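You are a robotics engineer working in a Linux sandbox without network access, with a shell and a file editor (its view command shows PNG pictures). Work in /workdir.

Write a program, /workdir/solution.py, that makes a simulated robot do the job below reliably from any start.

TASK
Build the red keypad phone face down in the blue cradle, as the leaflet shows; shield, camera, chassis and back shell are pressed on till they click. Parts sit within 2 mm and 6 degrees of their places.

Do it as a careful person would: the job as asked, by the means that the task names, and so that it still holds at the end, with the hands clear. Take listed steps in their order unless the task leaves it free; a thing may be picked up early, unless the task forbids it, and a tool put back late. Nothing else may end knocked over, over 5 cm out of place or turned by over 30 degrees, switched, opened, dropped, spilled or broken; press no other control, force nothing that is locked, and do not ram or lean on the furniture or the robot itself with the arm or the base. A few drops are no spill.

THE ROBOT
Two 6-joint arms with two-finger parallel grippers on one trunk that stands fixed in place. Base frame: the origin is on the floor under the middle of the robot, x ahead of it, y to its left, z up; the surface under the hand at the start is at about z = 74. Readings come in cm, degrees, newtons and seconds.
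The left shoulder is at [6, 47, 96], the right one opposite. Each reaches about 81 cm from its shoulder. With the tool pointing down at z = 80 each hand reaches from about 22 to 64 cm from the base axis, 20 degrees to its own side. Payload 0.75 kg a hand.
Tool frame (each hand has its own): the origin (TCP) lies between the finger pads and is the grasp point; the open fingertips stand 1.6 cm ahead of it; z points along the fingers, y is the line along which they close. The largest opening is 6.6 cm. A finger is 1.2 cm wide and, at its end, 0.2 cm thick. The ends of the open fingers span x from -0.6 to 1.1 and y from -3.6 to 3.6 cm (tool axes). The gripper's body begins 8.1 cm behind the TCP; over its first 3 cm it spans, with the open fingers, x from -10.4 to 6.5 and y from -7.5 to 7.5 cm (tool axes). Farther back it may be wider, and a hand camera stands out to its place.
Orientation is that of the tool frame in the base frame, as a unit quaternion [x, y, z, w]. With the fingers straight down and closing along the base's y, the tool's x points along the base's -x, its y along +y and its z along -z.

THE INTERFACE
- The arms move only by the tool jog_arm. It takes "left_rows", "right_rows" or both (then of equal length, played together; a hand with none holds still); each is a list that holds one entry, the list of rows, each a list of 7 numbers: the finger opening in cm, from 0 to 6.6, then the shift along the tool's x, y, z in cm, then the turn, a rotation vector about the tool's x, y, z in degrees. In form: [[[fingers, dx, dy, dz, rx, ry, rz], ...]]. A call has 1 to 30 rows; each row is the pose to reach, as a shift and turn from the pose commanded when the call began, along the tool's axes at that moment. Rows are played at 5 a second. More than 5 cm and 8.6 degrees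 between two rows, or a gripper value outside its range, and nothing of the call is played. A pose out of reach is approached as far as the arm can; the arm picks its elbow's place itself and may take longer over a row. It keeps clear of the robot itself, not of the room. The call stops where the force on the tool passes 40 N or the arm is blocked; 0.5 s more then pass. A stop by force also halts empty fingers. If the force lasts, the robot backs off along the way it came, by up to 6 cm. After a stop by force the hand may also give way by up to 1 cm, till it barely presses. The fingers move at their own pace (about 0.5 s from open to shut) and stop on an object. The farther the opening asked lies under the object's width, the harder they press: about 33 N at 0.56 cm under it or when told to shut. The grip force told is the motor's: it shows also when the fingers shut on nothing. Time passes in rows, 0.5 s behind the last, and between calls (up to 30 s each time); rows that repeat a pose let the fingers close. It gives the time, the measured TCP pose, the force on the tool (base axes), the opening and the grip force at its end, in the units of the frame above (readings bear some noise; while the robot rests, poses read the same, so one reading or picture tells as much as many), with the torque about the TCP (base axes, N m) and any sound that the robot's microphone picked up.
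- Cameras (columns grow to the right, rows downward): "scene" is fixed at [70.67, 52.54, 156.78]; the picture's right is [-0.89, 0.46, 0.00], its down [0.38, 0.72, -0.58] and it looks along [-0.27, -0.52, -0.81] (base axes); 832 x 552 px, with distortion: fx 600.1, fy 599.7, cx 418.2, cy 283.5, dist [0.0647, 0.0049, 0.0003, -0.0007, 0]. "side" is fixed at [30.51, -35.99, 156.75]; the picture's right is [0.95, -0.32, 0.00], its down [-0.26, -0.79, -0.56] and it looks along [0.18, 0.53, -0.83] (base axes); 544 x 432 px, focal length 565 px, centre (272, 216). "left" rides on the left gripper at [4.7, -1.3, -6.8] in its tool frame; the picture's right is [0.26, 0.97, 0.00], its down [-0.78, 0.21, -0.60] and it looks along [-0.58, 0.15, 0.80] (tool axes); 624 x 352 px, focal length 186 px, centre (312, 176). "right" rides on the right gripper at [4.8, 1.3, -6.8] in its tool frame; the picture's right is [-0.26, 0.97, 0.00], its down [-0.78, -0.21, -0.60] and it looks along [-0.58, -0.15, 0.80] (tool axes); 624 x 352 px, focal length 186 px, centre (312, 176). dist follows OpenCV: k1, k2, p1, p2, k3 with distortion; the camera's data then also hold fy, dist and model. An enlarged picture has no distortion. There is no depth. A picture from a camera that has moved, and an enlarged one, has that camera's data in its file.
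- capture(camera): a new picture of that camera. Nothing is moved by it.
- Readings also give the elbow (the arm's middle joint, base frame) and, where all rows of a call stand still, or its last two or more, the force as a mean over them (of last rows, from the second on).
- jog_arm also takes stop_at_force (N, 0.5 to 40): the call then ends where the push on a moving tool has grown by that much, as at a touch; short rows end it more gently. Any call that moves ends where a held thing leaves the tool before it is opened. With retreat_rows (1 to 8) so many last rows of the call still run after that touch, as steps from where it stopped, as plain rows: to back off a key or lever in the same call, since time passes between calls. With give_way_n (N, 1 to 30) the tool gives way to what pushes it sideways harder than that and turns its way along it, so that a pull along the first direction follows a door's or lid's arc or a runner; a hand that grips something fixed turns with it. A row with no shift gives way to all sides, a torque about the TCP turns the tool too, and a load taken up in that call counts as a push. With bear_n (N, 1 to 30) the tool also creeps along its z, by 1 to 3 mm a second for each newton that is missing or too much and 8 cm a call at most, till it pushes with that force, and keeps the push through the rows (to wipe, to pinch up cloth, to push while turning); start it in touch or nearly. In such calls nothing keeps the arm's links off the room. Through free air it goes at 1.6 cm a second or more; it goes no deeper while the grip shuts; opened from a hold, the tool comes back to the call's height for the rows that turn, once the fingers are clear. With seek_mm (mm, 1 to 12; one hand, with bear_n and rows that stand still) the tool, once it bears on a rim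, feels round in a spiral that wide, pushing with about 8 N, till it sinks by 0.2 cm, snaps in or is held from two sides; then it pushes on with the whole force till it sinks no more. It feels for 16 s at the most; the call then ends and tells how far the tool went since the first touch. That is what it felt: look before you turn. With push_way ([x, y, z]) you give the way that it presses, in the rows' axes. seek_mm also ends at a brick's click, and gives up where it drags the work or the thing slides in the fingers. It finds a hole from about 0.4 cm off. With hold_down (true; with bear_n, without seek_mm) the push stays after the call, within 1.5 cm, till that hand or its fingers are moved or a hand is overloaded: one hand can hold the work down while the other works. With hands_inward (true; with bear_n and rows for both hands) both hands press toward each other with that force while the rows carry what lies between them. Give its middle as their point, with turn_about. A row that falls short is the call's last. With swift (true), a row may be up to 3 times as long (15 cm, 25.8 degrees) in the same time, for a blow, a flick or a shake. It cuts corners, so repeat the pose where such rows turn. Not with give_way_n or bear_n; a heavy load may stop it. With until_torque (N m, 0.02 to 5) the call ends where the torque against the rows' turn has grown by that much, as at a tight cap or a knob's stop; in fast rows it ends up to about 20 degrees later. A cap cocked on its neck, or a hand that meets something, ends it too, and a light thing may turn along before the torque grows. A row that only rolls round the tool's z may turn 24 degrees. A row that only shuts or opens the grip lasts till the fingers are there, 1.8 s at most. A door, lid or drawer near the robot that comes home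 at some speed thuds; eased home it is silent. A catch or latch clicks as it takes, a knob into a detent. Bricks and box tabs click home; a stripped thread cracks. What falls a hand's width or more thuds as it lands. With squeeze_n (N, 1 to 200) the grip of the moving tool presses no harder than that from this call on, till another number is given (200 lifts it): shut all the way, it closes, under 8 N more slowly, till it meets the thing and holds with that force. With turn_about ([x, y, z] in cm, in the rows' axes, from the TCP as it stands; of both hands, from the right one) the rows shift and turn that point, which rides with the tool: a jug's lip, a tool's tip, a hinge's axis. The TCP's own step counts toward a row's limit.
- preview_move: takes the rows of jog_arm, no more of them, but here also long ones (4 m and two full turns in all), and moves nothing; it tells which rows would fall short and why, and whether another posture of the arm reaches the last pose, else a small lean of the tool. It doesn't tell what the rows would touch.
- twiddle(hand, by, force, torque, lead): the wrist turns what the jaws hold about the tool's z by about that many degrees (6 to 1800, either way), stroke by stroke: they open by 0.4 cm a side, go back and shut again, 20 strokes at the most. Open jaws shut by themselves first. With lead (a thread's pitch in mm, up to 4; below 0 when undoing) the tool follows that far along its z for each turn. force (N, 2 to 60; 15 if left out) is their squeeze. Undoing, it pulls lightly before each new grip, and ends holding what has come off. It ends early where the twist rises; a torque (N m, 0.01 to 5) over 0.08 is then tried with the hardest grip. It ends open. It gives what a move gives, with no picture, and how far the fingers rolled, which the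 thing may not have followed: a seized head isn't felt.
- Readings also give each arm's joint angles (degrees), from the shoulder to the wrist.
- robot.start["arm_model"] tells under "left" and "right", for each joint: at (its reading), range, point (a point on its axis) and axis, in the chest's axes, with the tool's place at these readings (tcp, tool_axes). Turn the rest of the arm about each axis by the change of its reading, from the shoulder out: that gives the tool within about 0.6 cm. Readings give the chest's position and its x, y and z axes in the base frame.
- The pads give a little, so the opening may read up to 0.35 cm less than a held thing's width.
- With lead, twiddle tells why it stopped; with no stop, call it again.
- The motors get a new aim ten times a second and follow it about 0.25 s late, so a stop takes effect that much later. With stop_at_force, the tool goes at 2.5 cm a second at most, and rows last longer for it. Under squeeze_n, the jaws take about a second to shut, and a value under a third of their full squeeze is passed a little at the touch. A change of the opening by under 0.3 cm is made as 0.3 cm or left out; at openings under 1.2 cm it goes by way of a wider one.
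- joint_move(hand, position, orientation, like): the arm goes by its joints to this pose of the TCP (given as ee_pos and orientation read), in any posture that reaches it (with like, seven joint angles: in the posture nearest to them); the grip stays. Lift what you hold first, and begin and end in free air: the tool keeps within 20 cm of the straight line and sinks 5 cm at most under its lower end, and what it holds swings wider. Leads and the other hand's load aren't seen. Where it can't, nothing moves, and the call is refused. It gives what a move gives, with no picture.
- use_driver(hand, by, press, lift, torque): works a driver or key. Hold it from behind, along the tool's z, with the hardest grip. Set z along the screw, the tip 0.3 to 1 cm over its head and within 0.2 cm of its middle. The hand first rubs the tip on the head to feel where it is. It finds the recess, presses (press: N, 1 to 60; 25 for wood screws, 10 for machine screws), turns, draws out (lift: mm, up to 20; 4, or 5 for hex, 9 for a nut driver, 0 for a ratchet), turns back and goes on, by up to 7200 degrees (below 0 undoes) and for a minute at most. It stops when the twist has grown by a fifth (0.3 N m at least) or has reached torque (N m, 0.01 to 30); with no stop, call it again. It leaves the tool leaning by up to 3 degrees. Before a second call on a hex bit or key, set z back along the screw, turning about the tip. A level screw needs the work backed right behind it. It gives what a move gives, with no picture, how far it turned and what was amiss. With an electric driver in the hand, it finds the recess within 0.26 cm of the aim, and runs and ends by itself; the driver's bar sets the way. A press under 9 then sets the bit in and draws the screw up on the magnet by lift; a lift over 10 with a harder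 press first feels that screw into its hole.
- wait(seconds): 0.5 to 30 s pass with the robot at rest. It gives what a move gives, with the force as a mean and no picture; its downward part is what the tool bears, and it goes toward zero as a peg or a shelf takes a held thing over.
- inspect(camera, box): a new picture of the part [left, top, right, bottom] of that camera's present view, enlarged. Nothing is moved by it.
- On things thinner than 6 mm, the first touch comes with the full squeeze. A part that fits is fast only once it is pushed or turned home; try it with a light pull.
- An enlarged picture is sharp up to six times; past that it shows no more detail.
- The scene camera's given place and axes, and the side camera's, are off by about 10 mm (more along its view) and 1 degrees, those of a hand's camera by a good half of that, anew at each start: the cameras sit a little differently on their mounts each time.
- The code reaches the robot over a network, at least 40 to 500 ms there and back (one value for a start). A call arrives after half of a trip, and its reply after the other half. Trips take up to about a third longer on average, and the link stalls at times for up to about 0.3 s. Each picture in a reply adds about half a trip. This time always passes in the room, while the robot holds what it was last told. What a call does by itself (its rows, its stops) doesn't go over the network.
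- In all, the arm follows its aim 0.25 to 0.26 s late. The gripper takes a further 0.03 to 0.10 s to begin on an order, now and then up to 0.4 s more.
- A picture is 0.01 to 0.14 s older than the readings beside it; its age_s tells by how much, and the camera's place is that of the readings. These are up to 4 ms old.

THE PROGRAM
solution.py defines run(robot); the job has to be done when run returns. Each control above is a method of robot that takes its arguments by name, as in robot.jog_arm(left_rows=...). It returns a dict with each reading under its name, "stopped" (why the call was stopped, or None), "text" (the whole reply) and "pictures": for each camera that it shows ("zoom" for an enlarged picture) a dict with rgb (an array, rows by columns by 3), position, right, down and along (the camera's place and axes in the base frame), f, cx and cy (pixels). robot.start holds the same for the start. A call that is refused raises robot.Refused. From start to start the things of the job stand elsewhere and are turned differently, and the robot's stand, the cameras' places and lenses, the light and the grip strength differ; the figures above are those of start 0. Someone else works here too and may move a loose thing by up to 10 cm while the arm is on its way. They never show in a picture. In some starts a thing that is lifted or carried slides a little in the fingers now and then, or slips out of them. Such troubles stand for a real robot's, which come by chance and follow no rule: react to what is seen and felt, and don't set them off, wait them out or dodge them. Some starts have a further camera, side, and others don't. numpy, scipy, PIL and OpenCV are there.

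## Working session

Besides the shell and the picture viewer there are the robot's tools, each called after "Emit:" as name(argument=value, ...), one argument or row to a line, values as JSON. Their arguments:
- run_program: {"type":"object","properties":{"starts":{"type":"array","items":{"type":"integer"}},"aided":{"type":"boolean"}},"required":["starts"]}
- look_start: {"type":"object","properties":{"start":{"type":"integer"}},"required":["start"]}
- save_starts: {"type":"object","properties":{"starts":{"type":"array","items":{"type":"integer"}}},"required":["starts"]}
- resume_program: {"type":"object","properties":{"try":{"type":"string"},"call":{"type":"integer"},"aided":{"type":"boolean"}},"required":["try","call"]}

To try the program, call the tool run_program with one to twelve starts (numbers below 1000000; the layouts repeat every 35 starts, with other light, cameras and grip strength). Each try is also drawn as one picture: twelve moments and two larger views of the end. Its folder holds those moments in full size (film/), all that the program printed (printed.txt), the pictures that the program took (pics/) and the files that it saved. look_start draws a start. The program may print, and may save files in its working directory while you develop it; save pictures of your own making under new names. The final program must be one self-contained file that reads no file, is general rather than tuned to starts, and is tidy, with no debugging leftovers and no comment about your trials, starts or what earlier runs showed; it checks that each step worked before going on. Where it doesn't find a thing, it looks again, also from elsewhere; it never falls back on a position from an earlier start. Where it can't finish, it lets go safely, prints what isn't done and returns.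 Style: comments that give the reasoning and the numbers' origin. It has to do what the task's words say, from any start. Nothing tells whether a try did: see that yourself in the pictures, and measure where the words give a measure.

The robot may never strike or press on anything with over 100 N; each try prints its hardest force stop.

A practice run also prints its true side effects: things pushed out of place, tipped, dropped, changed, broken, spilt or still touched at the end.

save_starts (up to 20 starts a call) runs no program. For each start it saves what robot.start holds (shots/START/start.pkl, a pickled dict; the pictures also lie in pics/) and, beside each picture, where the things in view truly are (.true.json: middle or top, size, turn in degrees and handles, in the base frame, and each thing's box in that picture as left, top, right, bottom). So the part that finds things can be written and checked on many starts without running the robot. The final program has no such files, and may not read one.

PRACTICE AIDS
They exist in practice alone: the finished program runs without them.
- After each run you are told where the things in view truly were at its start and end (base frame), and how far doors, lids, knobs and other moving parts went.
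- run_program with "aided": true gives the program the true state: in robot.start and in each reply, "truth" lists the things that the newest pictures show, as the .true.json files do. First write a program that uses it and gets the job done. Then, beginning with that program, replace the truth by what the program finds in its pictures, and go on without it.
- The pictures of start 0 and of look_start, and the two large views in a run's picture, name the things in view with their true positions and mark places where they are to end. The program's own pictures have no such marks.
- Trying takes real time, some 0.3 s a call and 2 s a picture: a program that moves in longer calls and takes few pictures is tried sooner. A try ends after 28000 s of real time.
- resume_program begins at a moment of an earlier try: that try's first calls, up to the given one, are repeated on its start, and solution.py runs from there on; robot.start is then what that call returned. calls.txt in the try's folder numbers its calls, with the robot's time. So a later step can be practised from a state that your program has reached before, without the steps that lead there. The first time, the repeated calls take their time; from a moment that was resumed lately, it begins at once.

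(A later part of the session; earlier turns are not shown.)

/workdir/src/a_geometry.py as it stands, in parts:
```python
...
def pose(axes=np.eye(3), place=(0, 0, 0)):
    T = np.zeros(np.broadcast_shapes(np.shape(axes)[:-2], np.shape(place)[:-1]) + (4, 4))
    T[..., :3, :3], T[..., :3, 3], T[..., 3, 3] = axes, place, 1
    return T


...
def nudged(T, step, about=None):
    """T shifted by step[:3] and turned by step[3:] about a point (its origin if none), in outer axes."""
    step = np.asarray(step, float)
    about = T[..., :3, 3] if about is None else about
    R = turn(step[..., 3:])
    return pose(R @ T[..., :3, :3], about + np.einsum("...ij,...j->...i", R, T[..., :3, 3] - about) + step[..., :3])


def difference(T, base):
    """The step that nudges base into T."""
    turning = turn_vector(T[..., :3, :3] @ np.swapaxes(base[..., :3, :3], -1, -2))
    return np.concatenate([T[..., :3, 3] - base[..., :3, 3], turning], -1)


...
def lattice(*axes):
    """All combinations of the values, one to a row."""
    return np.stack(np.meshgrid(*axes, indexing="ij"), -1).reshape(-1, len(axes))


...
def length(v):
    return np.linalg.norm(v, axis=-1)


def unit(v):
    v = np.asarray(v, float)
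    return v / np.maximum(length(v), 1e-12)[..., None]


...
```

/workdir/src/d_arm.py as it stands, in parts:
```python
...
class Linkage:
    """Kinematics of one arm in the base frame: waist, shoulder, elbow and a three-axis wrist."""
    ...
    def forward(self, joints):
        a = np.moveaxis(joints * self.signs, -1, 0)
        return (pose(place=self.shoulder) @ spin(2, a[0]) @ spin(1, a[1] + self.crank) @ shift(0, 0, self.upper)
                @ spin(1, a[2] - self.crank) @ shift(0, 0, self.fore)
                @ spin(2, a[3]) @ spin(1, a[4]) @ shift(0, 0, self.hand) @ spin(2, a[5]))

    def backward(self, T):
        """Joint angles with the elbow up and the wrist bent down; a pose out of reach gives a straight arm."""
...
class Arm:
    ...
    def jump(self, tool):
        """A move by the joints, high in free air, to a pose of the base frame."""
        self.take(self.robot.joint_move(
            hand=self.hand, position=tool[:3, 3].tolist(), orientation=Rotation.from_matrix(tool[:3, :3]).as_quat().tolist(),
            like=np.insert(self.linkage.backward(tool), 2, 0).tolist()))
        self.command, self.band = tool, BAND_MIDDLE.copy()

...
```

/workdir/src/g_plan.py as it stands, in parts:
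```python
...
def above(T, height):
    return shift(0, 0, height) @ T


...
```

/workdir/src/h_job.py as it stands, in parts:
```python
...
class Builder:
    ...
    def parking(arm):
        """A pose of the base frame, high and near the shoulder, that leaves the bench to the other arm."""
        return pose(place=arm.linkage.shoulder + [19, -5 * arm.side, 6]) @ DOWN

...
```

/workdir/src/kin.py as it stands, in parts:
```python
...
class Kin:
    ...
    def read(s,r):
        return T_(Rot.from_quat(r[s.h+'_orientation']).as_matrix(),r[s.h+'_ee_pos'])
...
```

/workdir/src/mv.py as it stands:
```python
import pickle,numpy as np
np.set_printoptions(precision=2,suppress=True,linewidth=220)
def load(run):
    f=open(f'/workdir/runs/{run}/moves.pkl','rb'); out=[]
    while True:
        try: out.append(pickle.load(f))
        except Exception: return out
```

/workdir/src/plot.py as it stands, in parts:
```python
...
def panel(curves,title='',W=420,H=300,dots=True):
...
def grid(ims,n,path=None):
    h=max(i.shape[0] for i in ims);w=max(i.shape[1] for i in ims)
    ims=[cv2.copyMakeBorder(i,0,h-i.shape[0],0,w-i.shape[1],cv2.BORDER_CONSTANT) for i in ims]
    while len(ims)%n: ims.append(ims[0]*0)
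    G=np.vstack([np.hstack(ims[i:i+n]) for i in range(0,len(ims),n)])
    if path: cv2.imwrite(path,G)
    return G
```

```bash
cd /workdir && cat > /tmp/e1.py <<'E'
import sys; sys.path.insert(0,'/workdir/src')
from h_job import *
from mv import load
import pickle
st=pickle.load(open('runs/022_start9/start.pkl','rb')); L=Linkage(st,'left')
for m in load('022_start9'):
    if 238<=m['call']<=256 or 279<=m['call']<=293:
        T0,T1=L.forward(m['cmd0']),L.forward(m['cmds'][-1]); d=difference(T1,T0); w=np.radians(m['after'][0]*L.signs[0]); r=d[0]*np.cos(w)+d[1]*np.sin(w)
        print(m['call'],m['why'][:3],len(m['cmds']),f'r{r:5.2f} z{d[2]:5.2f}','dc',(m['cmds'][-1]-m['cmd0'])[[0,1,2,4]],'dq',(m['after']-m['before'])[[0,1,2,4]],'lag',(m['cmds'][-1]-m['after']))
print(m['after'],L.crank, st['left_orientation'],st['left_ee_pos'])
E
python3 /tmp/e1.py; ls runs/019_start0
```

```text
238 fol 6 r-0.81 z-4.83 dc [ 0.47  2.94  3.12 -3.5 ] dq [ 0.27  0.39  2.62 -3.01] lag [ 0.26 -0.42 -0.27 -0.28 -0.05  0.08]
241 edg 4 r-0.04 z-0.87 dc [ 0.03  0.66  0.4  -0.97] dq [ 0.26  0.41  0.98 -1.14] lag [ 0.12 -0.14 -1.03 -0.01  0.42 -0.34]
242 edg 3 r 0.27 z 0.23 dc [-0.42  0.65 -1.76  0.88] dq [-0.13  0.87 -1.76  0.79] lag [-0.18 -0.36 -1.03 -0.02  0.51 -0.34]
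243 edg 3 r-0.11 z 0.71 dc [ 0.07 -1.02  0.64  0.37] dq [-0.03  0.26  0.09  0.2 ] lag [-0.08 -1.64 -0.48 -0.09  0.68 -0.25]
244 edg 2 r 0.25 z 0.20 dc [-0.1   0.66 -1.72  0.95] dq [-0.05 -0.13 -0.78  0.91] lag [-0.13 -0.85 -1.42  0.05  0.72 -0.39]
247 edg 4 r-0.13 z-0.75 dc [ 0.36  0.23  1.03 -1.03] dq [ 0.09  0.28 -0.08 -0.1 ] lag [ 0.21 -0.75 -0.59 -0.19  0.05 -0.14]
248 edg 2 r-0.08 z-0.37 dc [ 0.05  0.07  0.58 -0.59] dq [ 0.07 -0.06  0.24 -0.63] lag [ 0.19 -0.62 -0.25 -0.22  0.09 -0.07]
249 edg 2 r-0.08 z 0.03 dc [-0.37 -0.28  0.5  -0.34] dq [-0.07  0.01  0.85 -0.62] lag [-0.11 -0.91 -0.6  -0.15  0.37 -0.33]
250 edg 3 r 0.21 z 0.30 dc [ 0.37  0.42 -1.45  1.09] dq [-0.01 -0.03 -0.66  0.74] lag [ 0.26 -0.46 -1.38 -0.06  0.73 -0.23]
251 edg 2 r-0.19 z-0.44 dc [ 0.05 -0.22  1.31 -0.99] dq [ 0.08  0.03 -0.02 -0.13] lag [ 0.24 -0.7  -0.05 -0.3  -0.13  0.19]
252 edg 2 r-0.05 z-0.01 dc [-0.37 -0.16  0.34 -0.29] dq [ 0.01  0.    0.21 -0.3 ] lag [-0.14 -0.87  0.08 -0.28 -0.12 -0.08]
253 edg 1 r-0.02 z 0.11 dc [-0.03 -0.17  0.13  0.03] dq [-0.02  0.11  0.39 -0.24] lag [-0.15 -1.16 -0.18 -0.09  0.15 -0.2 ]
254 edg 2 r 0.19 z 0.16 dc [ 0.39  0.49 -1.3   0.89] dq [-0.   -0.03 -0.28  0.4 ] lag [ 0.24 -0.64 -1.19 -0.2   0.64 -0.06]
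255 edg 3 r-0.17 z-0.37 dc [-0.42 -0.22  1.17 -1.04] dq [ 0.06 -0.09  0.57 -0.71] lag [-0.24 -0.77 -0.59 -0.05  0.32 -0.22]
256 edg 2 r-0.07 z-0.38 dc [ 0.03  0.13  0.5  -0.57] dq [-0.04 -0.01  0.16 -0.46] lag [-0.17 -0.62 -0.25  0.06  0.21 -0.1 ]
279 fol 6 r-0.26 z-3.65 dc [ 0.4   4.28 -1.8   0.26] dq [ 0.24  2.22 -2.27  0.64] lag [ 0.16 -0.52 -0.4  -0.34  0.02  0.01]
282 edg 6 r-0.44 z-1.25 dc [ 0.11 -0.13  2.77 -2.32] dq [ 0.16  0.25  2.47 -2.11] lag [ 0.21 -0.75 -0.39 -0.15  0.08  0.04]
283 edg 3 r 0.28 z 0.43 dc [-0.42  0.4  -1.66  0.95] dq [-0.16 -0.05 -0.49  0.19] lag [-0.06 -0.3  -1.56 -0.01  0.84 -0.36]
286 edg 4 r-0.13 z-0.71 dc [ 0.39  0.32  0.79 -0.83] dq [ 0.22  0.8  -0.51  0.43] lag [ 0.2  -0.74 -0.32 -0.31 -0.23  0.08]
287 edg 2 r 0.11 z 0.29 dc [-0.38  0.03 -0.64  0.39] dq [-0.02 -0.15 -0.02 -0.33] lag [-0.15 -0.56 -0.94 -0.1   0.48 -0.26]
288 edg 2 r-0.20 z 0.18 dc [-0.06 -0.76  1.16 -0.39] dq [-0.07  0.03  0.61 -0.34] lag [-0.14 -1.34 -0.38 -0.14  0.43 -0.03]
289 edg 2 r 0.21 z 0.08 dc [ 0.34  0.53 -1.23  0.77] dq [ 0.05 -0.02 -0.19  0.48] lag [ 0.15 -0.79 -1.42 -0.01  0.72 -0.08]
290 edg 2 r 0.05 z 0.04 dc [-0.34  0.1  -0.29  0.03] dq [-0.02  0.16 -0.58  0.47] lag [-0.18 -0.85 -1.13 -0.1   0.28 -0.34]
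291 edg 2 r-0.13 z-0.36 dc [-0.04 -0.03  0.78 -0.69] dq [-0.06 -0.01  0.06 -0.4 ] lag [-0.16 -0.87 -0.41 -0.24 -0.02 -0.05]
292 edg 1 r-0.06 z-0.24 dc [ 0.01  0.05  0.38 -0.38] dq [-0.   -0.15  0.77 -0.71] lag [-0.15 -0.67 -0.8  -0.15  0.31 -0.19]
293 edg 3 r 0.28 z 0.23 dc [ 0.4   0.6  -1.68  1.13] dq [ 0.12  0.37 -1.48  1.03] lag [ 0.14 -0.44 -1.   -0.1   0.41 -0.19]
[44.2  44.46 76.13 -2.51 60.35 30.51] 11.22919022723338 [0.0, 1.0, 0.004, -0.004] [34.13, 24.21, 104.51]
calls.txt
exp.pkl
film
film.png
pics
printed.txt
solution.py
```

```bash
cd /workdir && cat > solution.py <<'E'
import sys; sys.path.insert(0,'/workdir/src')
from h_job import *
import pickle
def run(robot):
    out=[]; b=Arm(robot,'right'); b.jump(Builder.parking(b)); hand='left'
    a=Arm(robot,hand); R=np.random.default_rng(1)
    def rec(tag,rows):
        r=a.reply; out.append(dict(tag=tag,rows=rows,cmd=a.command,q=a.joints,F=r[hand+'_ft_force'],T=r[hand+'_torque'],t=r['t'],ja=r[hand+'_joint angles'],Fm=r.get(hand+'_mean force')))
    def go(tag,*steps):
        C=nudged(a.command,np.array(steps,float)); a.jog(C); rec(tag,C)
    for q in ([44,40,76,-2.5,60,30],[30,22,95,-2.5,62,30]):
        T=above(a.linkage.forward(np.array(q,float)),3); a.jump(T); rec('jump',T[None])
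        rad=unit((T[:3,3]-a.linkage.shoulder)*[1,1,0]); tan=np.cross(UP,rad)
        for name,d,n in(('in',-rad*.03,14),('out',rad*.03,16),('tan',tan*.04,12),('down',-UP*.04,14),('up',UP*.3,8)):
            for k in range(n): go(name,np.r_[d,0,0,0])
        for k in range(30): go('rnd',np.r_[R.normal(0,.2,3),0,0,0])
        for k in range(12): go('rot',np.r_[0,0,0,tan*.15])
    pickle.dump(out,open('o.pkl','wb')); pickle.dump(dict(robot.start),open('start.pkl','wb'))
E
```

```text
(no output)
```

Emit:
run_program(
  starts=[9],
)

```text
start 9: the program ran to its end; ended at 204 s after 215 calls; force stops 0; side effects: none; picture: runs/023_start9/film.png
truly, at the start (base frame, cm): front housing middle [58.0, 17.0, 75.6], turned -90.0 degrees; display module middle [45.5, 33.8, 75.3], turned -90.0 degrees; rubber keypad middle [45.5, 17.0, 75.4], turned -90.0 degrees; earpiece capsule middle [48.9, 25.8, 74.6], turned -100.0 degrees; blue microphone middle [48.7, -12.1, 74.6], turned -87.0 degrees; green main board middle [58.0, -3.0, 75.3], turned -90.0 degrees; brass buzzer motor middle [44.3, -2.7, 74.6], turned -93.0 degrees; round loudspeaker middle [61.4, 33.2, 74.7], turned -120.0 degrees; white torch lamp middle [44.8, 25.7, 74.7], turned -81.0 degrees; yellow battery middle [45.1, -17.3, 75.4], turned -81.0 degrees; processor shield middle [49.0, -7.9, 74.6], turned -91.0 degrees; camera module middle [50.9, -18.2, 74.9], turned -124.0 degrees; grey chassis middle [58.0, 26.0, 75.7], turned -90.0 degrees; red back shell middle [58.0, -12.0, 75.5], turned -90.0 degrees; stage clip middle [45.3, -31.0, 75.8], turned -90.0 degrees; microscope column middle [62.0, -29.8, 83.3], turned -90.0 degrees
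truly, at the end (base frame, cm): front housing middle [58.0, 17.0, 75.6], turned -90.0 degrees; display module middle [45.5, 33.8, 75.3], turned -90.0 degrees; rubber keypad middle [45.5, 17.0, 75.4], turned -90.0 degrees; earpiece capsule middle [48.9, 25.8, 74.6], turned -100.0 degrees; blue microphone middle [48.7, -12.1, 74.6], turned -87.0 degrees; green main board middle [58.0, -3.0, 75.3], turned -90.0 degrees; brass buzzer motor middle [44.3, -2.7, 74.6], turned -93.0 degrees; round loudspeaker middle [61.4, 33.2, 74.7], turned -120.0 degrees; white torch lamp middle [44.8, 25.7, 74.7], turned -81.0 degrees; yellow battery middle [45.1, -17.3, 75.4], turned -81.0 degrees; processor shield middle [49.0, -7.9, 74.6], turned -91.0 degrees; camera module middle [50.9, -18.2, 74.9], turned -124.0 degrees; grey chassis middle [58.0, 26.0, 75.7], turned -90.0 degrees; red back shell middle [58.0, -12.0, 75.5], turned -90.0 degrees; stage clip middle [45.3, -36.5, 75.8], turned -90.0 degrees; stage plate middle [45.5, -45.0, 74.9], turned -90.0 degrees
```

```bash
cd /workdir && cat > /tmp/e2.py <<'E'
import sys; sys.path.insert(0,'/workdir/src')
from h_job import *
import pickle
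from plot import *
np.set_printoptions(precision=2,suppress=True,linewidth=220)
st=pickle.load(open('runs/023_start9/start.pkl','rb')); o=pickle.load(open('runs/023_start9/o.pkl','rb')); L=Linkage(st,'left')
def jac(q):
    J=difference(L.forward(q+0.01*np.eye(6)),L.forward(q))/0.01
    return J.T*np.r_[[0.01/np.radians(1)]*3,[1]*3][:,None]
q=np.array([d['q'] for d in o]); c=np.array([L.backward(d['cmd']) for d in o]); tau=np.array([jac(d['q']).T@np.r_[d['F'],d['T']] for d in o])
if __name__=='__main__':
    import inspect; print(inspect.getsource(panel)[:600])
    for k in list(range(0,66)): print(k,o[k]['tag'],'lag',c[k]-q[k],'dq',(q[k]-q[k-1])[[0,1,2,4]],'tau',tau[k])
E
python3 /tmp/e2.py
```

```text
def panel(curves,title='',W=420,H=300,dots=True):
    im=np.full((H,W,3),255,np.uint8)
    X=np.concatenate([np.asarray(c[0],float) for c in curves]);Y=np.concatenate([np.asarray(c[1],float) for c in curves])
    x0,x1,y0,y1=np.nanmin(X),np.nanmax(X)+1e-9,np.nanmin(Y),np.nanmax(Y)+1e-9
    f=lambda x,y:(int(45+(x-x0)/(x1-x0)*(W-55)),int(H-20-(y-y0)/(y1-y0)*(H-40)))
    def ticks(a,b):
        s=10**np.floor(np.log10((b-a)/3)); s*=[m for m in (1,2,5,10) if (b-a)/(s*m)<=8][0]
        return np.arange(np.ceil(a/s)*s,b,s)
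    for t in ticks(x0,x1): cv2.line(im,f(t,y0),f(t,y1),(225,225,225)); cv2.p
0 jump lag [ 0.3  -0.21 -0.94 -0.4  -0.21 -0.01] dq [ 15.16  15.95 -16.63  -3.88] tau [-0.02  0.7   1.74  0.06  1.14  0.04]
1 in lag [ 0.2  -0.53 -0.49 -0.14 -0.23 -0.09] dq [ 0.1   0.26 -0.34 -0.03] tau [-0.07 -0.2   0.86  0.    0.78 -0.  ]
2 in lag [ 0.17 -0.61 -0.34 -0.14 -0.3  -0.12] dq [ 0.03  0.03 -0.05  0.02] tau [-0.57 -0.16  0.65 -0.15  0.63  0.01]
3 in lag [ 0.16 -0.69 -0.18 -0.15 -0.39 -0.13] dq [ 0.02  0.02 -0.05  0.04] tau [-0.33  0.    0.88 -0.05  0.7   0.01]
4 in lag [ 0.12 -0.74 -0.12 -0.07 -0.31 -0.2 ] dq [ 0.04 -0.01  0.05 -0.12] tau [-0.05 -0.43 -0.11  0.01  0.19  0.01]
5 in lag [ 0.11 -0.82  0.01 -0.07 -0.36 -0.21] dq [ 0.01  0.02 -0.02 -0.  ] tau [-0.59 -0.41  0.23 -0.19  0.44  0.01]
6 in lag [ 0.11 -0.94  0.11 -0.07 -0.33 -0.22] dq [ 0.01  0.06  0.01 -0.07] tau [ 0.06 -1.21 -1.3   0.04 -0.42  0.02]
7 in lag [ 0.09 -0.99  0.14 -0.07 -0.31 -0.12] dq [ 0.01 -0.    0.07 -0.07] tau [-0.42 -0.63 -1.08 -0.16 -0.52 -0.  ]
8 in lag [ 0.08 -1.02  0.16 -0.07 -0.3  -0.13] dq [ 0.01 -0.02  0.09 -0.06] tau [-0.07 -0.85 -1.13 -0.01 -0.47  0.01]
9 in lag [ 0.1  -1.17  0.39 -0.15 -0.48 -0.07] dq [-0.02  0.09 -0.13  0.13] tau [-0.11 -0.09 -0.28 -0.   -0.17  0.02]
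10 in lag [ 0.1  -1.19  0.35 -0.15 -0.41 -0.08] dq [ 0.01 -0.04  0.15 -0.11] tau [-0.14 -0.92 -1.32 -0.07 -0.59 -0.02]
11 in lag [ 0.14 -1.17 -0.16 -0.19 -0.17 -0.03] dq [-0.04 -0.08  0.61 -0.28] tau [-0.13 -0.56 -1.13 -0.06 -0.58  0.01]
12 in lag [ 0.08 -1.27 -0.03 -0.09 -0.28 -0.13] dq [ 0.05  0.03 -0.02  0.06] tau [-0.14 -0.52 -0.92 -0.05 -0.43 -0.03]
13 in lag [ 0.08 -1.31  0.01 -0.09 -0.28 -0.12] dq [-0.   -0.01  0.06 -0.05] tau [ 0.29 -1.02 -1.24  0.08 -0.48  0.01]
14 in lag [ 0.07 -1.35  0.06 -0.09 -0.29 -0.14] dq [ 0.02 -0.02  0.06 -0.04] tau [-0.25 -0.47 -0.96 -0.09 -0.5   0.04]
15 out lag [ 0.02 -1.34 -0.18 -0.06 -0.22 -0.21] dq [ 0.05  0.05  0.14 -0.02] tau [ 0.21 -0.42 -0.9   0.08 -0.44  0.02]
16 out lag [ 0.02 -1.26 -0.34 -0.06 -0.13 -0.09] dq [-0.   -0.02  0.06 -0.04] tau [-0.11 -0.25 -0.59 -0.03 -0.3   0.03]
17 out lag [ 0.01 -1.19 -0.47 -0.06 -0.07 -0.11] dq [ 0.01 -0.01  0.03 -0.01] tau [ 0.2  -0.43  0.27  0.07  0.38 -0.01]
18 out lag [ 0.   -1.14 -0.55 -0.06 -0.05 -0.12] dq [ 0.01  0.   -0.03  0.03] tau [-0.24  0.34  0.83 -0.03  0.49  0.02]
19 out lag [ 0.01 -1.11 -0.57 -0.06 -0.07 -0.11] dq [-0.01  0.02 -0.09  0.06] tau [0.21 0.44 0.97 0.12 0.56 0.  ]
20 out lag [ 0.02 -0.96 -0.81 -0.08  0.2  -0.1 ] dq [-0.01 -0.09  0.14 -0.22] tau [0.03 0.55 0.73 0.06 0.29 0.01]
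21 out lag [ 0.02 -0.92 -0.86 -0.08  0.21 -0.1 ] dq [ 0.    0.02 -0.05  0.04] tau [ 0.2   0.07  0.48  0.1   0.31 -0.01]
22 out lag [ 0.04 -0.88 -0.91 -0.08  0.21 -0.08] dq [-0.02  0.01 -0.06  0.05] tau [-0.02  0.51  0.76  0.04  0.36  0.02]
23 out lag [ 0.03 -0.85 -0.93 -0.08  0.21 -0.09] dq [ 0.01  0.03 -0.08  0.05] tau [-0.07  0.55  1.11  0.02  0.6   0.02]
24 out lag [ 0.07 -0.81 -0.93 -0.18  0.23 -0.  ] dq [-0.04  0.02 -0.11  0.03] tau [-0.12  0.88  1.61  0.01  0.84  0.01]
25 out lag [ 0.04 -0.78 -0.89 -0.18  0.16 -0.03] dq [ 0.02  0.03 -0.14  0.11] tau [0.03 0.4  1.35 0.05 0.82 0.  ]
26 out lag [ 0.02 -0.67 -1.05 -0.1   0.31 -0.09] dq [ 0.03 -0.05  0.05 -0.09] tau [-0.01  0.76  1.35  0.03  0.66 -0.01]
27 out lag [ 0.04 -0.63 -0.9  -0.21  0.19 -0.02] dq [-0.03  0.01 -0.25  0.17] tau [-0.31  0.48  1.33 -0.06  0.78  0.02]
28 out lag [ 0.05 -0.58 -0.55 -0.17  0.03 -0.01] dq [-0.01  0.01 -0.46  0.2 ] tau [-0.18  0.67  1.67 -0.    0.96  0.02]
29 out lag [ 0.02 -0.49 -0.69 -0.08  0.18 -0.09] dq [ 0.04 -0.03  0.03 -0.1 ] tau [0.16 0.36 1.2  0.1  0.71 0.03]
30 out lag [ 0.02 -0.46 -0.75 -0.08  0.2  -0.09] dq [ 0.    0.03 -0.05  0.02] tau [-0.33 -0.19  0.92 -0.11  0.76  0.  ]
31 tan lag [-0.03 -0.46 -0.75 -0.08  0.2  -0.14] dq [0. 0. 0. 0.] tau [ 0.01 -0.46  0.02 -0.01  0.15  0.01]
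32 tan lag [-0.07 -0.48 -0.72 -0.08  0.19 -0.17] dq [-0.01  0.01 -0.03  0.01] tau [0.04 0.4  1.12 0.08 0.62 0.05]
33 tan lag [-0.1  -0.49 -0.69 -0.07  0.17 -0.21] dq [-0.01  0.01 -0.03  0.01] tau [-0.03 -0.18  0.07 -0.    0.13  0.02]
34 tan lag [-0.15 -0.5  -0.7  -0.07  0.19 -0.26] dq [ 0.    0.01  0.01 -0.01] tau [-0.01 -0.3   0.02 -0.01  0.16 -0.  ]
35 tan lag [-0.18 -0.5  -0.69 -0.07  0.18 -0.29] dq [-0.02  0.   -0.   -0.  ] tau [-0.22  0.35  0.97 -0.03  0.57  0.02]
36 tan lag [-0.19 -0.56 -0.61 -0.14  0.07 -0.26] dq [-0.03  0.06 -0.08  0.11] tau [-0.08  1.12  2.07 -0.05  1.1  -0.02]
37 tan lag [-0.13 -0.59 -0.51 -0.15 -0.   -0.2 ] dq [-0.1   0.02 -0.1   0.08] tau [ 0.64 -0.02  0.39  0.2   0.31 -0.01]
38 tan lag [-0.16 -0.59 -0.51 -0.15 -0.01 -0.23] dq [-0.02  0.   -0.   -0.  ] tau [ 0.12 -0.05  0.35  0.05  0.28  0.  ]
39 tan lag [-0.15 -0.55 -0.62 -0.14  0.07 -0.23] dq [-0.05 -0.04  0.11 -0.07] tau [ 0.02 -0.37  0.18  0.01  0.31 -0.01]
40 tan lag [-0.13 -0.57 -0.59 -0.15  0.06 -0.09] dq [-0.07  0.02 -0.03  0.01] tau [-0.14  0.25  0.44 -0.02  0.21  0.04]
41 tan lag [-0.15 -0.57 -0.55 -0.15  0.01 -0.11] dq [-0.02 -0.   -0.04  0.04] tau [ 0.09 -0.33  0.03  0.05  0.15  0.04]
42 tan lag [-0.04 -0.59 -0.51 -0.15  0.   -0.  ] dq [-0.15  0.02 -0.04  0.01] tau [-0.2  -0.14  0.84 -0.04  0.64  0.01]
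43 down lag [-0.06 -0.5  -0.57 -0.08  0.07 -0.05] dq [ 0.02 -0.05  0.08 -0.12] tau [-0.2   0.18  1.   -0.01  0.65  0.02]
44 down lag [-0.05 -0.5  -0.49 -0.08 -0.01 -0.03] dq [-0.02  0.03 -0.05  0.02] tau [0.25 0.51 1.24 0.1  0.73 0.  ]
45 down lag [-0.05 -0.47 -0.47 -0.08 -0.07 -0.03] dq [0. 0. 0. 0.] tau [ 0.39 -0.14 -0.02  0.1   0.11 -0.02]
46 down lag [-0.03 -0.45 -0.45 -0.08 -0.1  -0.13] dq [-0.01  0.02  0.01 -0.03] tau [-0.18 -0.19 -0.06 -0.09  0.07 -0.  ]
47 down lag [-0.02 -0.42 -0.46 -0.08 -0.13 -0.12] dq [-0.01 -0.01  0.03 -0.03] tau [-0.1   0.28  0.78 -0.01  0.53  0.05]
48 down lag [-0.02 -0.5  -0.24 -0.08 -0.27 -0.11] dq [ 0.    0.12 -0.19  0.08] tau [0.22 0.02 0.13 0.11 0.19 0.03]
49 down lag [ 0.03 -0.5  -0.21 -0.19 -0.23 -0.02] dq [-0.05  0.03 -0.01 -0.09] tau [-0.09 -1.21 -0.79 -0.04 -0.05  0.03]
50 down lag [-0.   -0.51 -0.14 -0.08 -0.36 -0.09] dq [ 0.03  0.05 -0.05  0.07] tau [ 0.06 -0.63 -0.04 -0.01  0.31 -0.02]
51 down lag [ 0.05 -0.46 -0.21 -0.19 -0.26  0.01] dq [-0.05 -0.02  0.1  -0.15] tau [0.13 0.24 0.4  0.07 0.26 0.03]
52 down lag [ 0.05 -0.46 -0.14 -0.19 -0.33  0.01] dq [ 0.    0.04 -0.04  0.01] tau [-0.15 -0.49  0.27 -0.01  0.48  0.03]
53 down lag [ 0.04 -0.63 -0.12 -0.16 -0.35 -0.01] dq [ 0.01  0.2   0.   -0.04] tau [-0.    0.48  1.31  0.01  0.9  -0.01]
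54 down lag [-0.01 -0.74 -0.15 -0.05 -0.28 -0.11] dq [ 0.05  0.14  0.05 -0.12] tau [0.03 0.08 1.1  0.05 0.9  0.03]
55 down lag [-0.01 -0.73 -0.07 -0.05 -0.36 -0.11] dq [ 0.    0.03 -0.05  0.02] tau [0.06 0.27 1.03 0.03 0.74 0.02]
56 down lag [-0.01 -0.73  0.   -0.06 -0.44 -0.11] dq [ 0.    0.03 -0.05  0.02] tau [-0.15  0.07  1.03 -0.05  0.83 -0.  ]
57 up lag [ 0.02 -0.94 -0.21 -0.15  0.05 -0.05] dq [-0.04 -0.03  0.03 -0.07] tau [0.19 0.41 1.44 0.09 0.9  0.  ]
58 up lag [ 0.02 -1.2  -0.32 -0.1   0.1   0.03] dq [ 0.01  0.02 -0.08  0.37] tau [0.15 0.6  0.61 0.05 0.14 0.  ]
59 up lag [ 0.01 -1.44 -0.48 -0.03  0.18 -0.13] dq [ 0.01  0.   -0.03  0.35] tau [0.07 0.03 0.24 0.03 0.11 0.02]
60 up lag [ 0.03 -1.61 -0.7  -0.05  0.17  0.01] dq [-0.03 -0.05  0.02  0.44] tau [-0.28  1.06  1.16 -0.07  0.4   0.01]
61 up lag [ 0.03 -1.78 -0.95 -0.02  0.42 -0.02] dq [ 0.01 -0.05  0.04  0.18] tau [-0.04  1.01  0.82  0.02  0.15  0.01]
62 up lag [ 0.   -2.09 -0.6   0.03  0.05 -0.17] dq [ 0.02  0.09 -0.56  0.8 ] tau [0.07 1.09 0.82 0.05 0.07 0.02]
63 up lag [ 0.   -2.24 -0.75  0.06  0.2  -0.08] dq [-0.   -0.06 -0.07  0.29] tau [0.36 0.93 0.94 0.12 0.27 0.  ]
64 up lag [ 0.05 -2.46 -0.79  0.01  0.21 -0.02] dq [-0.04  0.01 -0.19  0.43] tau [-0.32  1.24  0.87 -0.09  0.1   0.01]
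65 rnd lag [-0.07 -2.62 -0.56  0.03  0.13 -0.14] dq [-0.07 -0.01 -0.06  0.07] tau [ 0.02  0.69 -0.32 -0.03 -0.56  0.01]
```

```bash
cd /workdir && cat > /tmp/e3.py <<'E'
exec(open('/tmp/e2.py').read().split("if __name__")[0])
ja=np.array([d['ja'] for d in o])[:,MOVING]
n=len(o)//2
for s in (slice(0,n),slice(n,None)): print('q-ja mean',(q-ja)[s].mean(0),'sd',(q-ja)[s].std(0).round(3))
d=difference(L.forward(ja),L.forward(q)); print(d.mean(0),d.std(0))
ps=[]
k=np.arange(len(o))
for s in (slice(0,n),slice(n,None)):
  for j in (1,2,4):
    ps.append(panel([(k[s],c[s,j]-c[s,j][0]),(k[s],ja[s,j]-c[s,j][0])],f'j{j} cmd, read',W=620,H=280))
grid([ps[i] for i in(0,3,1,4,2,5)],2,'v/a.png')
E
python3 /tmp/e3.py
```

```text
q-ja mean [-0.   -0.06  0.09 -0.02 -0.1   0.09] sd [0.04 0.05 0.07 0.07 0.08 0.06]
q-ja mean [-0.01 -0.02  0.02 -0.05 -0.03  0.06] sd [0.03 0.04 0.06 0.04 0.08 0.07]
[-0.01 -0.01 -0.01  0.01  0.06 -0.07] [0.03 0.03 0.03 0.07 0.06 0.07]
```

View /workdir/v/a.png

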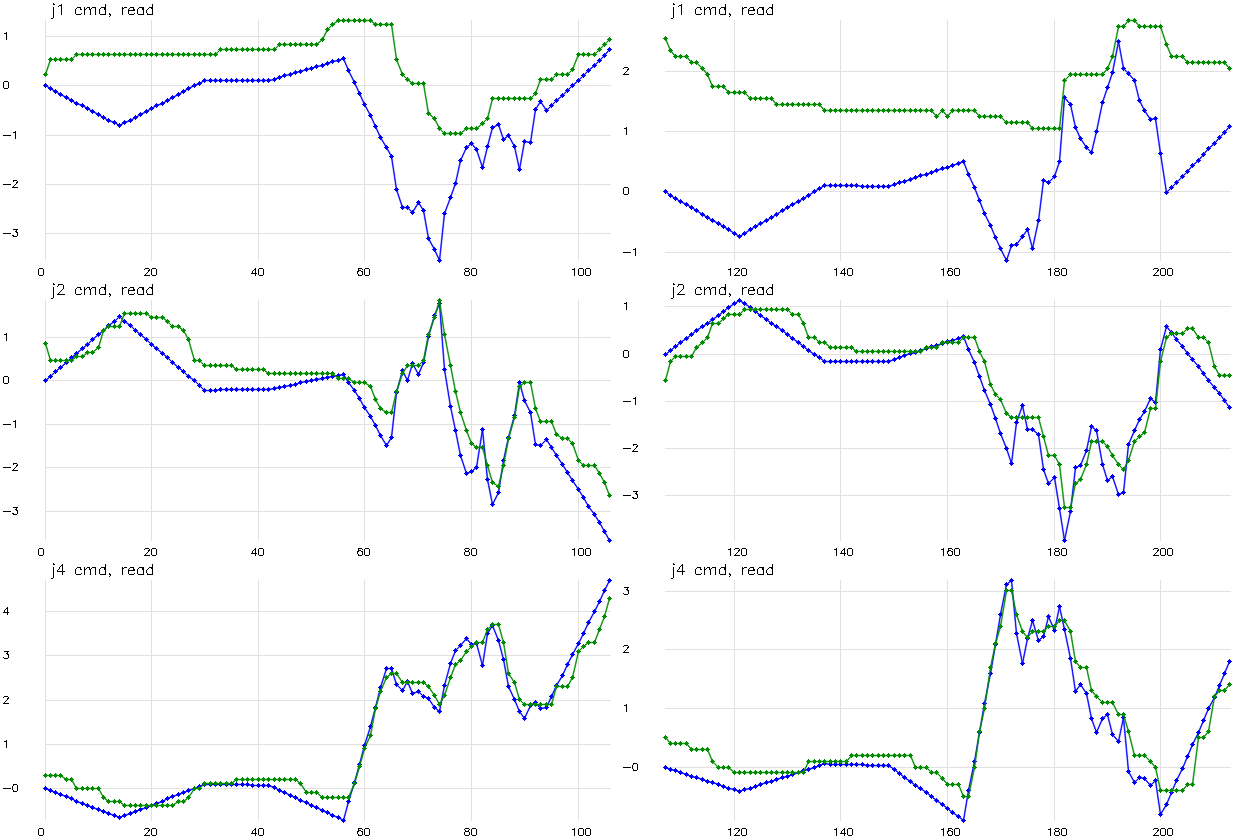

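```bash
cd /workdir && cat > /tmp/ik.py <<'E'
exec(open('/tmp/e2.py').read().split("if __name__")[0])
ja=np.array([d['ja'] for d in o])[:,MOVING]; qa=0.6*(ja+(q-ja).mean(0))+0.4*q; ts=np.array([d['t'] for d in o])
n=len(o)//2
def Jb(Q):
    T=L.forward(Q[:,None]+0.01*np.eye(7,6,-1)); J=difference(T[:,1:],T[:,:1])/0.01
    return T[:,0],np.swapaxes(J,1,2)*np.r_[[0.01/np.radians(1)]*3,[1]*3][:,None]
def sim(P,s,sub=2):
    # P: tp,tr,loglam,w,k, mid(3),half(3)
    N=len(P); ks=range(s.start,s.stop); Q=np.tile(c[s.start],(N,1)); out=[]
    tp,tr,lam,w=P[:,0]*1e-3,P[:,1]*1e-2,10**P[:,2],P[:,3]
    W=np.c_[np.ones((N,3)),np.repeat(w[:,None],3,1)]
    for k in ks:
        if k>s.start:
            for f in np.arange(1,sub+1)/sub:
                C=nudged(o[k-1]['cmd'],f*difference(o[k]['cmd'],o[k-1]['cmd'])); act=np.ones(N,bool)
                for it in range(6):
                    T,J=Jb(Q[act]); e=difference(C,T)*np.r_[[.01]*3,[np.radians(1)]*3]
                    go=(length(e[:,:3])>tp[act])|(length(e[:,3:])>tr[act]); idx=np.flatnonzero(act)[go]; act[:]=False; act[idx]=True
                    if not len(idx): break
                    J=J[go]*W[idx][:,:,None]; e=e[go]*W[idx]
                    A=J@np.swapaxes(J,1,2)+lam[idx,None,None]*np.eye(6)
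                    Q[idx]+=np.degrees(np.einsum('nji,nj->ni',J,np.linalg.solve(A,e[...,None])[...,0]))*P[idx,4:5]
        out.append(Q.copy())
    return np.stack(out,1)
def playerr(Qt,s,j,tau):
    # best band for each candidate
    best=np.full(len(Qt),9.); arg=np.zeros((len(Qt),2)); b=qa[s,j][:-1]; a=qa[s,j][1:]
    for mid in BAND_MIDDLE[j]+np.linspace(-.45,.45,13):
        for half in BAND_HALF[j]*np.linspace(.4,1.4,8):
            free=Qt[:,1:,j]-mid-b; mv=free-np.clip(free,-half,half)*np.exp(-.9/tau)
            e=np.sqrt(np.mean((b+mv-a)[:,1:]**2,1)); k=e<best; best[k]=e[k]; arg[k]=mid,half
    return best,arg
if __name__=='__main__':
  for s in (slice(0,n),slice(n,2*n)):
    print('exact',[playerr(c[None,s],s,j,CREEP_TIME[j])[0][0].round(3) for j in (0,1,2,4)])
    P=lattice([.5,.7,1,1.5,2],[.5,.87,1,1.5,2],[-6,-4,-3.5,-3,-2.6],[.1,.3,1],[1,.5])
    for sub in(1,2):
        Qt=sim(P,s,sub); E=np.array([playerr(Qt,s,j,CREEP_TIME[j])[0] for j in (0,1,2,4)]).T
        for i in np.argsort(E[:,1:].sum(1))[:5]: print(sub,P[i],E[i].round(3).tolist())
E
time python3 /tmp/ik.py
```

```text
exact [np.float64(0.028), np.float64(0.059), np.float64(0.119), np.float64(0.109)]
1 [ 0.7  0.5 -3.   0.3  0.5] [0.028, 0.05, 0.109, 0.093]
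1 [ 1.5  0.5 -2.6  0.3  1. ] [0.027, 0.052, 0.11, 0.091]
1 [ 1.5  0.5 -3.5  0.1  1. ] [0.027, 0.051, 0.11, 0.091]
1 [ 0.7  0.5 -3.   1.   0.5] [0.028, 0.049, 0.11, 0.094]
1 [ 1.5  0.5 -2.6  1.   1. ] [0.027, 0.051, 0.111, 0.091]
2 [ 0.5  0.5 -2.6  0.3  1. ] [0.027, 0.051, 0.108, 0.089]
2 [ 1.   0.5 -3.5  0.1  1. ] [0.027, 0.052, 0.107, 0.09]
2 [ 1.5  0.5 -3.5  0.1  1. ] [0.028, 0.051, 0.11, 0.089]
2 [ 0.5  0.5 -2.6  1.   1. ] [0.027, 0.052, 0.109, 0.092]
2 [ 0.5  0.5 -3.5  0.1  0.5] [0.028, 0.05, 0.112, 0.092]
exact [np.float64(0.037), np.float64(0.038), np.float64(0.08), np.float64(0.093)]
1 [ 0.5  0.5 -3.   1.   0.5] [0.036, 0.038, 0.082, 0.082]
1 [ 0.7  0.5 -6.   1.   0.5] [0.039, 0.039, 0.082, 0.081]
1 [ 0.7  0.5 -6.   0.3  0.5] [0.039, 0.039, 0.082, 0.081]
1 [ 0.7  0.5 -6.   0.1  0.5] [0.039, 0.039, 0.082, 0.081]
1 [ 0.7  0.5 -4.   1.   0.5] [0.038, 0.039, 0.082, 0.081]
2 [ 0.5  0.5 -3.5  1.   0.5] [0.037, 0.038, 0.082, 0.082]
2 [ 0.5  0.5 -3.5  0.3  0.5] [0.037, 0.038, 0.083, 0.082]
2 [ 0.5  0.5 -3.   1.   0.5] [0.037, 0.038, 0.083, 0.082]
2 [ 0.5  0.5 -3.   0.3  0.5] [0.037, 0.038, 0.083, 0.082]
2 [ 0.5  0.5 -3.   0.1  1. ] [0.037, 0.037, 0.084, 0.082]
real	0m7.296s
user	0m7.115s
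sys	0m0.380s
```

```bash
cd /workdir && python3 - <<'E'
import sys; sys.path.insert(0,'/workdir/src')
from mv import load
for m in load('022_start9'):
    if m['call'] in(210,250,288): print(m['after'])
E
cat > solution.py <<'E'
import sys; sys.path.insert(0,'/workdir/src')
from h_job import *
import pickle
from mv import load
def run(robot):
    out=[]; b=Arm(robot,'right'); b.jump(Builder.parking(b)); hand='left'
    a=Arm(robot,hand); R=np.random.default_rng(1)
    def rec(tag,rows):
        r=a.reply; out.append(dict(tag=tag,rows=rows,cmd=a.command,q=a.joints,F=r[hand+'_ft_force'],T=r[hand+'_torque'],t=r['t'],ja=r[hand+'_joint angles'],Fm=r.get(hand+'_mean force')))
    def go(tag,step,n=1):
        C=nudged(a.command,np.outer(np.arange(1,n+1)/n,step)); a.jog(C); rec(tag,C)
    q=[m['after'] for m in load('022_start9') if m['call']==250][0]
    T=above(a.linkage.forward(q),7); a.jump(T); rec('jump',T[None])
    rad=unit((T[:3,3]-a.linkage.shoulder)*[1,1,0]); tan=np.cross(UP,rad)
    for name,d,n in(('in',-rad*.03,20),('out',rad*.03,20),('down',-UP*.06,20)):
        for k in range(n): go(name,np.r_[d,0,0,0])
    C0=a.command
    for n in (1,3):
        for k in range(40): go(f'rnd{n}',np.r_[R.normal(0,[.15,.15,.3])+0.3*(C0-a.command)[:3,3],0,0,0],n)
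    pickle.dump(out,open('o.pkl','wb')); pickle.dump(dict(robot.start),open('start.pkl','wb'))
E
```

```text
[  41.58   67.56   31.72  -10.15   67.09 -140.68]
[  44.56   62.14   44.92  -21.81   56.05 -131.62]
[  45.49   60.67   49.7   -26.33   51.78 -127.33]
```

Emit:
run_program(
  starts=[9],
)

```text
start 9: the program ran to its end; ended at 153 s after 142 calls; force stops 0; side effects: none; picture: runs/024_start9/film.png
truly, at the start (base frame, cm): front housing middle [58.0, 17.0, 75.6], turned -90.0 degrees; display module middle [45.5, 33.8, 75.3], turned -90.0 degrees; rubber keypad middle [45.5, 17.0, 75.4], turned -90.0 degrees; earpiece capsule middle [48.9, 25.8, 74.6], turned -100.0 degrees; blue microphone middle [48.7, -12.1, 74.6], turned -87.0 degrees; green main board middle [58.0, -3.0, 75.3], turned -90.0 degrees; brass buzzer motor middle [44.3, -2.7, 74.6], turned -93.0 degrees; round loudspeaker middle [61.4, 33.2, 74.7], turned -120.0 degrees; white torch lamp middle [44.8, 25.7, 74.7], turned -81.0 degrees; yellow battery middle [45.1, -17.3, 75.4], turned -81.0 degrees; processor shield middle [49.0, -7.9, 74.6], turned -91.0 degrees; camera module middle [50.9, -18.2, 74.9], turned -124.0 degrees; grey chassis middle [58.0, 26.0, 75.7], turned -90.0 degrees; red back shell middle [58.0, -12.0, 75.5], turned -90.0 degrees; stage clip middle [45.3, -31.0, 75.8], turned -90.0 degrees; microscope column middle [62.0, -29.8, 83.3], turned -90.0 degrees
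truly, at the end (base frame, cm): front housing middle [58.0, 17.0, 75.6], turned -90.0 degrees; display module middle [45.5, 33.8, 75.3], turned -90.0 degrees; rubber keypad middle [45.5, 17.0, 75.4], turned -90.0 degrees; earpiece capsule middle [48.9, 25.8, 74.6], turned -100.0 degrees; blue microphone middle [48.7, -12.1, 74.6], turned -87.0 degrees; green main board middle [58.0, -3.0, 75.3], turned -90.0 degrees; brass buzzer motor middle [44.3, -2.7, 74.6], turned -93.0 degrees; round loudspeaker middle [61.4, 33.2, 74.7], turned -120.0 degrees; white torch lamp middle [44.8, 25.7, 74.7], turned -81.0 degrees; yellow battery middle [45.1, -17.3, 75.4], turned -81.0 degrees; processor shield middle [49.0, -7.9, 74.6], turned -91.0 degrees; camera module middle [50.9, -18.2, 74.9], turned -124.0 degrees; grey chassis middle [58.0, 26.0, 75.7], turned -90.0 degrees; red back shell middle [58.0, -12.0, 75.5], turned -90.0 degrees; keypad phone leaflet middle [77.4, 13.8, 87.3], turned -88.0 degrees; stage clip middle [45.3, -36.5, 75.8], turned -90.0 degrees
```

```bash
cd /workdir && sed -i 's/023_start9/024_start9/g' /tmp/e2.py && cat > /tmp/e4.py <<'E'
exec(open('/tmp/e2.py').read().split("if __name__")[0])
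ja=np.array([d['ja'] for d in o])[:,MOVING]
print('q-ja mean',(q-ja).mean(0),'sd',(q-ja).std(0).round(3))
ps=[]; k=np.arange(len(o))
for s in (slice(0,61),slice(60,None)):
  for j in (1,2,4):
    ps.append(panel([(k[s],c[s,j]-c[s,j][0]),(k[s],ja[s,j]-c[s,j][0]),(k[s],q[s,j]-c[s,j][0])][:3 if s.start==0 else 2],f'j{j} cmd, read',W=500 if s.start==0 else 900,H=280))
cv2.imwrite('v/a.png',np.hstack([np.vstack(ps[:3]),np.vstack(ps[3:])]))
E
python3 /tmp/e4.py
```

```text
q-ja mean [-0.   -0.02  0.03  0.04  0.02  0.01] sd [0.03 0.07 0.12 0.07 0.11 0.07]
```

View /workdir/v/a.png

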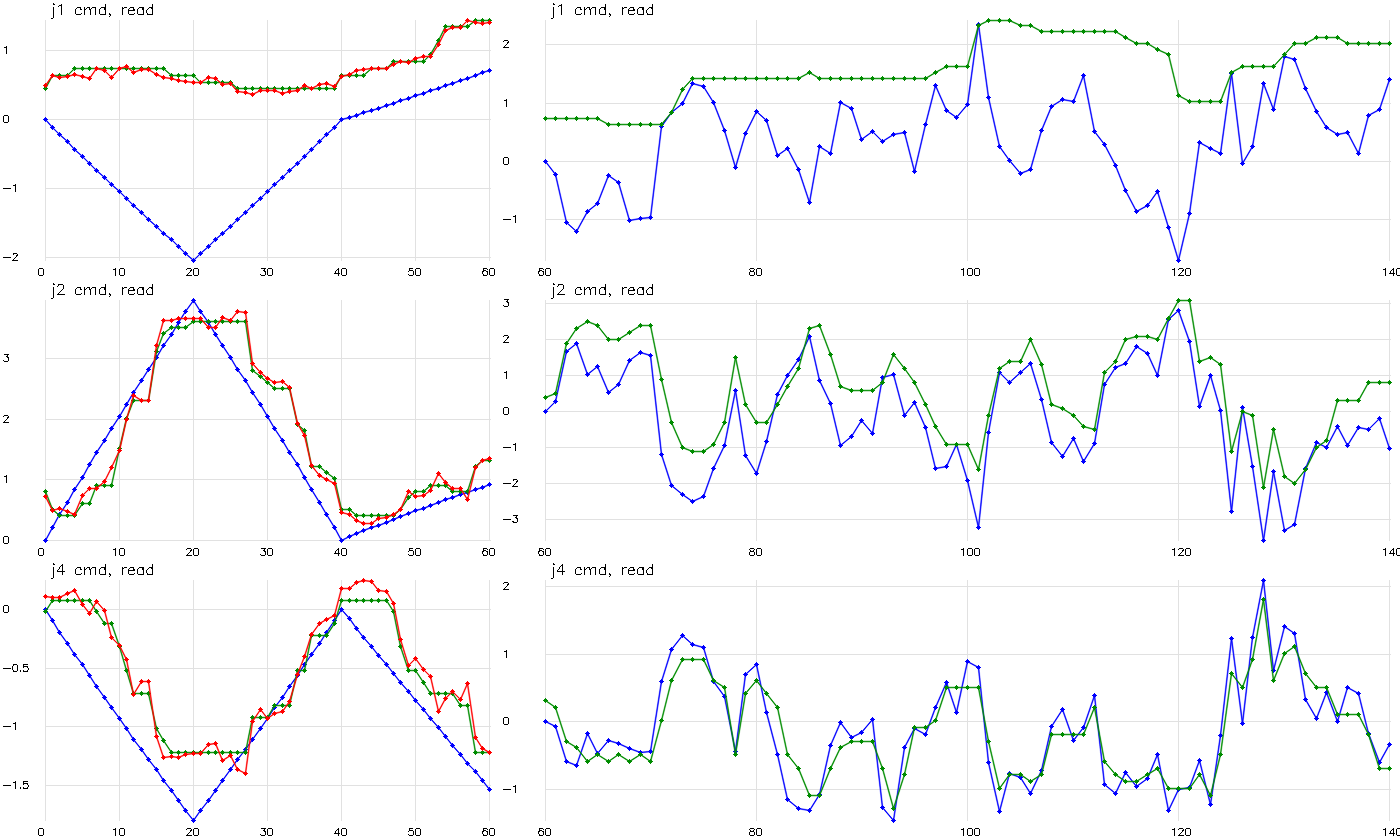

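```bash
cd /workdir && cat > /tmp/ik2.py <<'E'
exec(open('/tmp/ik.py').read().split("if __name__=='__main__':\n  for")[0])
qa=ja+(q-ja).mean(0); s=slice(0,len(o))
print('exact',[playerr(c[None,s],s,j,CREEP_TIME[j])[0][0].round(3) for j in (0,1,2,4)])
C=np.array([d['cmd'] for d in o])
for res in (0.1,0.05,0.2):
    O=lattice(*[np.arange(8)/8*res]*3); P=np.round((C[None,:,:3,3]+O[:,None])/res)*res-O[:,None]
    Qt=L.backward(pose(C[None,:,:3,:3],P)); E=np.array([playerr(Qt,s,j,CREEP_TIME[j])[0] for j in (0,1,2,4)]).T
    for i in np.argsort(E[:,1:].sum(1))[:3]: print(res,O[i].tolist(),E[i].round(3).tolist())
    print('  zero',E[0].round(3).tolist())
P=lattice([.5,.7,1,1.5,2],[.5,.87,1,1.5,2],[-6,-4,-3.5,-3,-2.6],[.1,.3,1],[1,.5])
Qt=sim(P,s,2); E=np.array([playerr(Qt,s,j,CREEP_TIME[j])[0] for j in (0,1,2,4)]).T
for i in np.argsort(E[:,1:].sum(1))[:3]: print(P[i],E[i].round(3).tolist())
E
time python3 /tmp/ik2.py
```

```text
exact [np.float64(0.024), np.float64(0.053), np.float64(0.311), np.float64(0.146)]
0.1 [0.0, 0.05, 0.08750000000000001] [0.025, 0.056, 0.309, 0.144]
0.1 [0.0, 0.05, 0.0125] [0.025, 0.054, 0.313, 0.145]
0.1 [0.0, 0.05, 0.0] [0.025, 0.055, 0.311, 0.145]
  zero [0.026, 0.056, 0.328, 0.159]
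0.05 [0.025, 0.03125, 0.018750000000000003] [0.024, 0.051, 0.302, 0.146]
0.05 [0.025, 0.03125, 0.0125] [0.024, 0.051, 0.301, 0.146]
0.05 [0.025, 0.037500000000000006, 0.00625] [0.025, 0.051, 0.301, 0.146]
  zero [0.025, 0.06, 0.331, 0.154]
0.2 [0.1, 0.0, 0.15000000000000002] [0.026, 0.066, 0.353, 0.171]
0.2 [0.1, 0.0, 0.17500000000000002] [0.026, 0.066, 0.354, 0.17]
0.2 [0.1, 0.15000000000000002, 0.15000000000000002] [0.029, 0.067, 0.355, 0.171]
  zero [0.025, 0.055, 0.414, 0.19]
[ 1.   0.5 -4.   0.1  1. ] [0.023, 0.051, 0.278, 0.137]
[ 1.   1.  -4.   0.1  1. ] [0.023, 0.051, 0.278, 0.137]
[ 1.   1.5 -4.   0.1  1. ] [0.023, 0.051, 0.278, 0.137]
real	0m4.001s
user	0m4.137s
sys	0m0.056s
```

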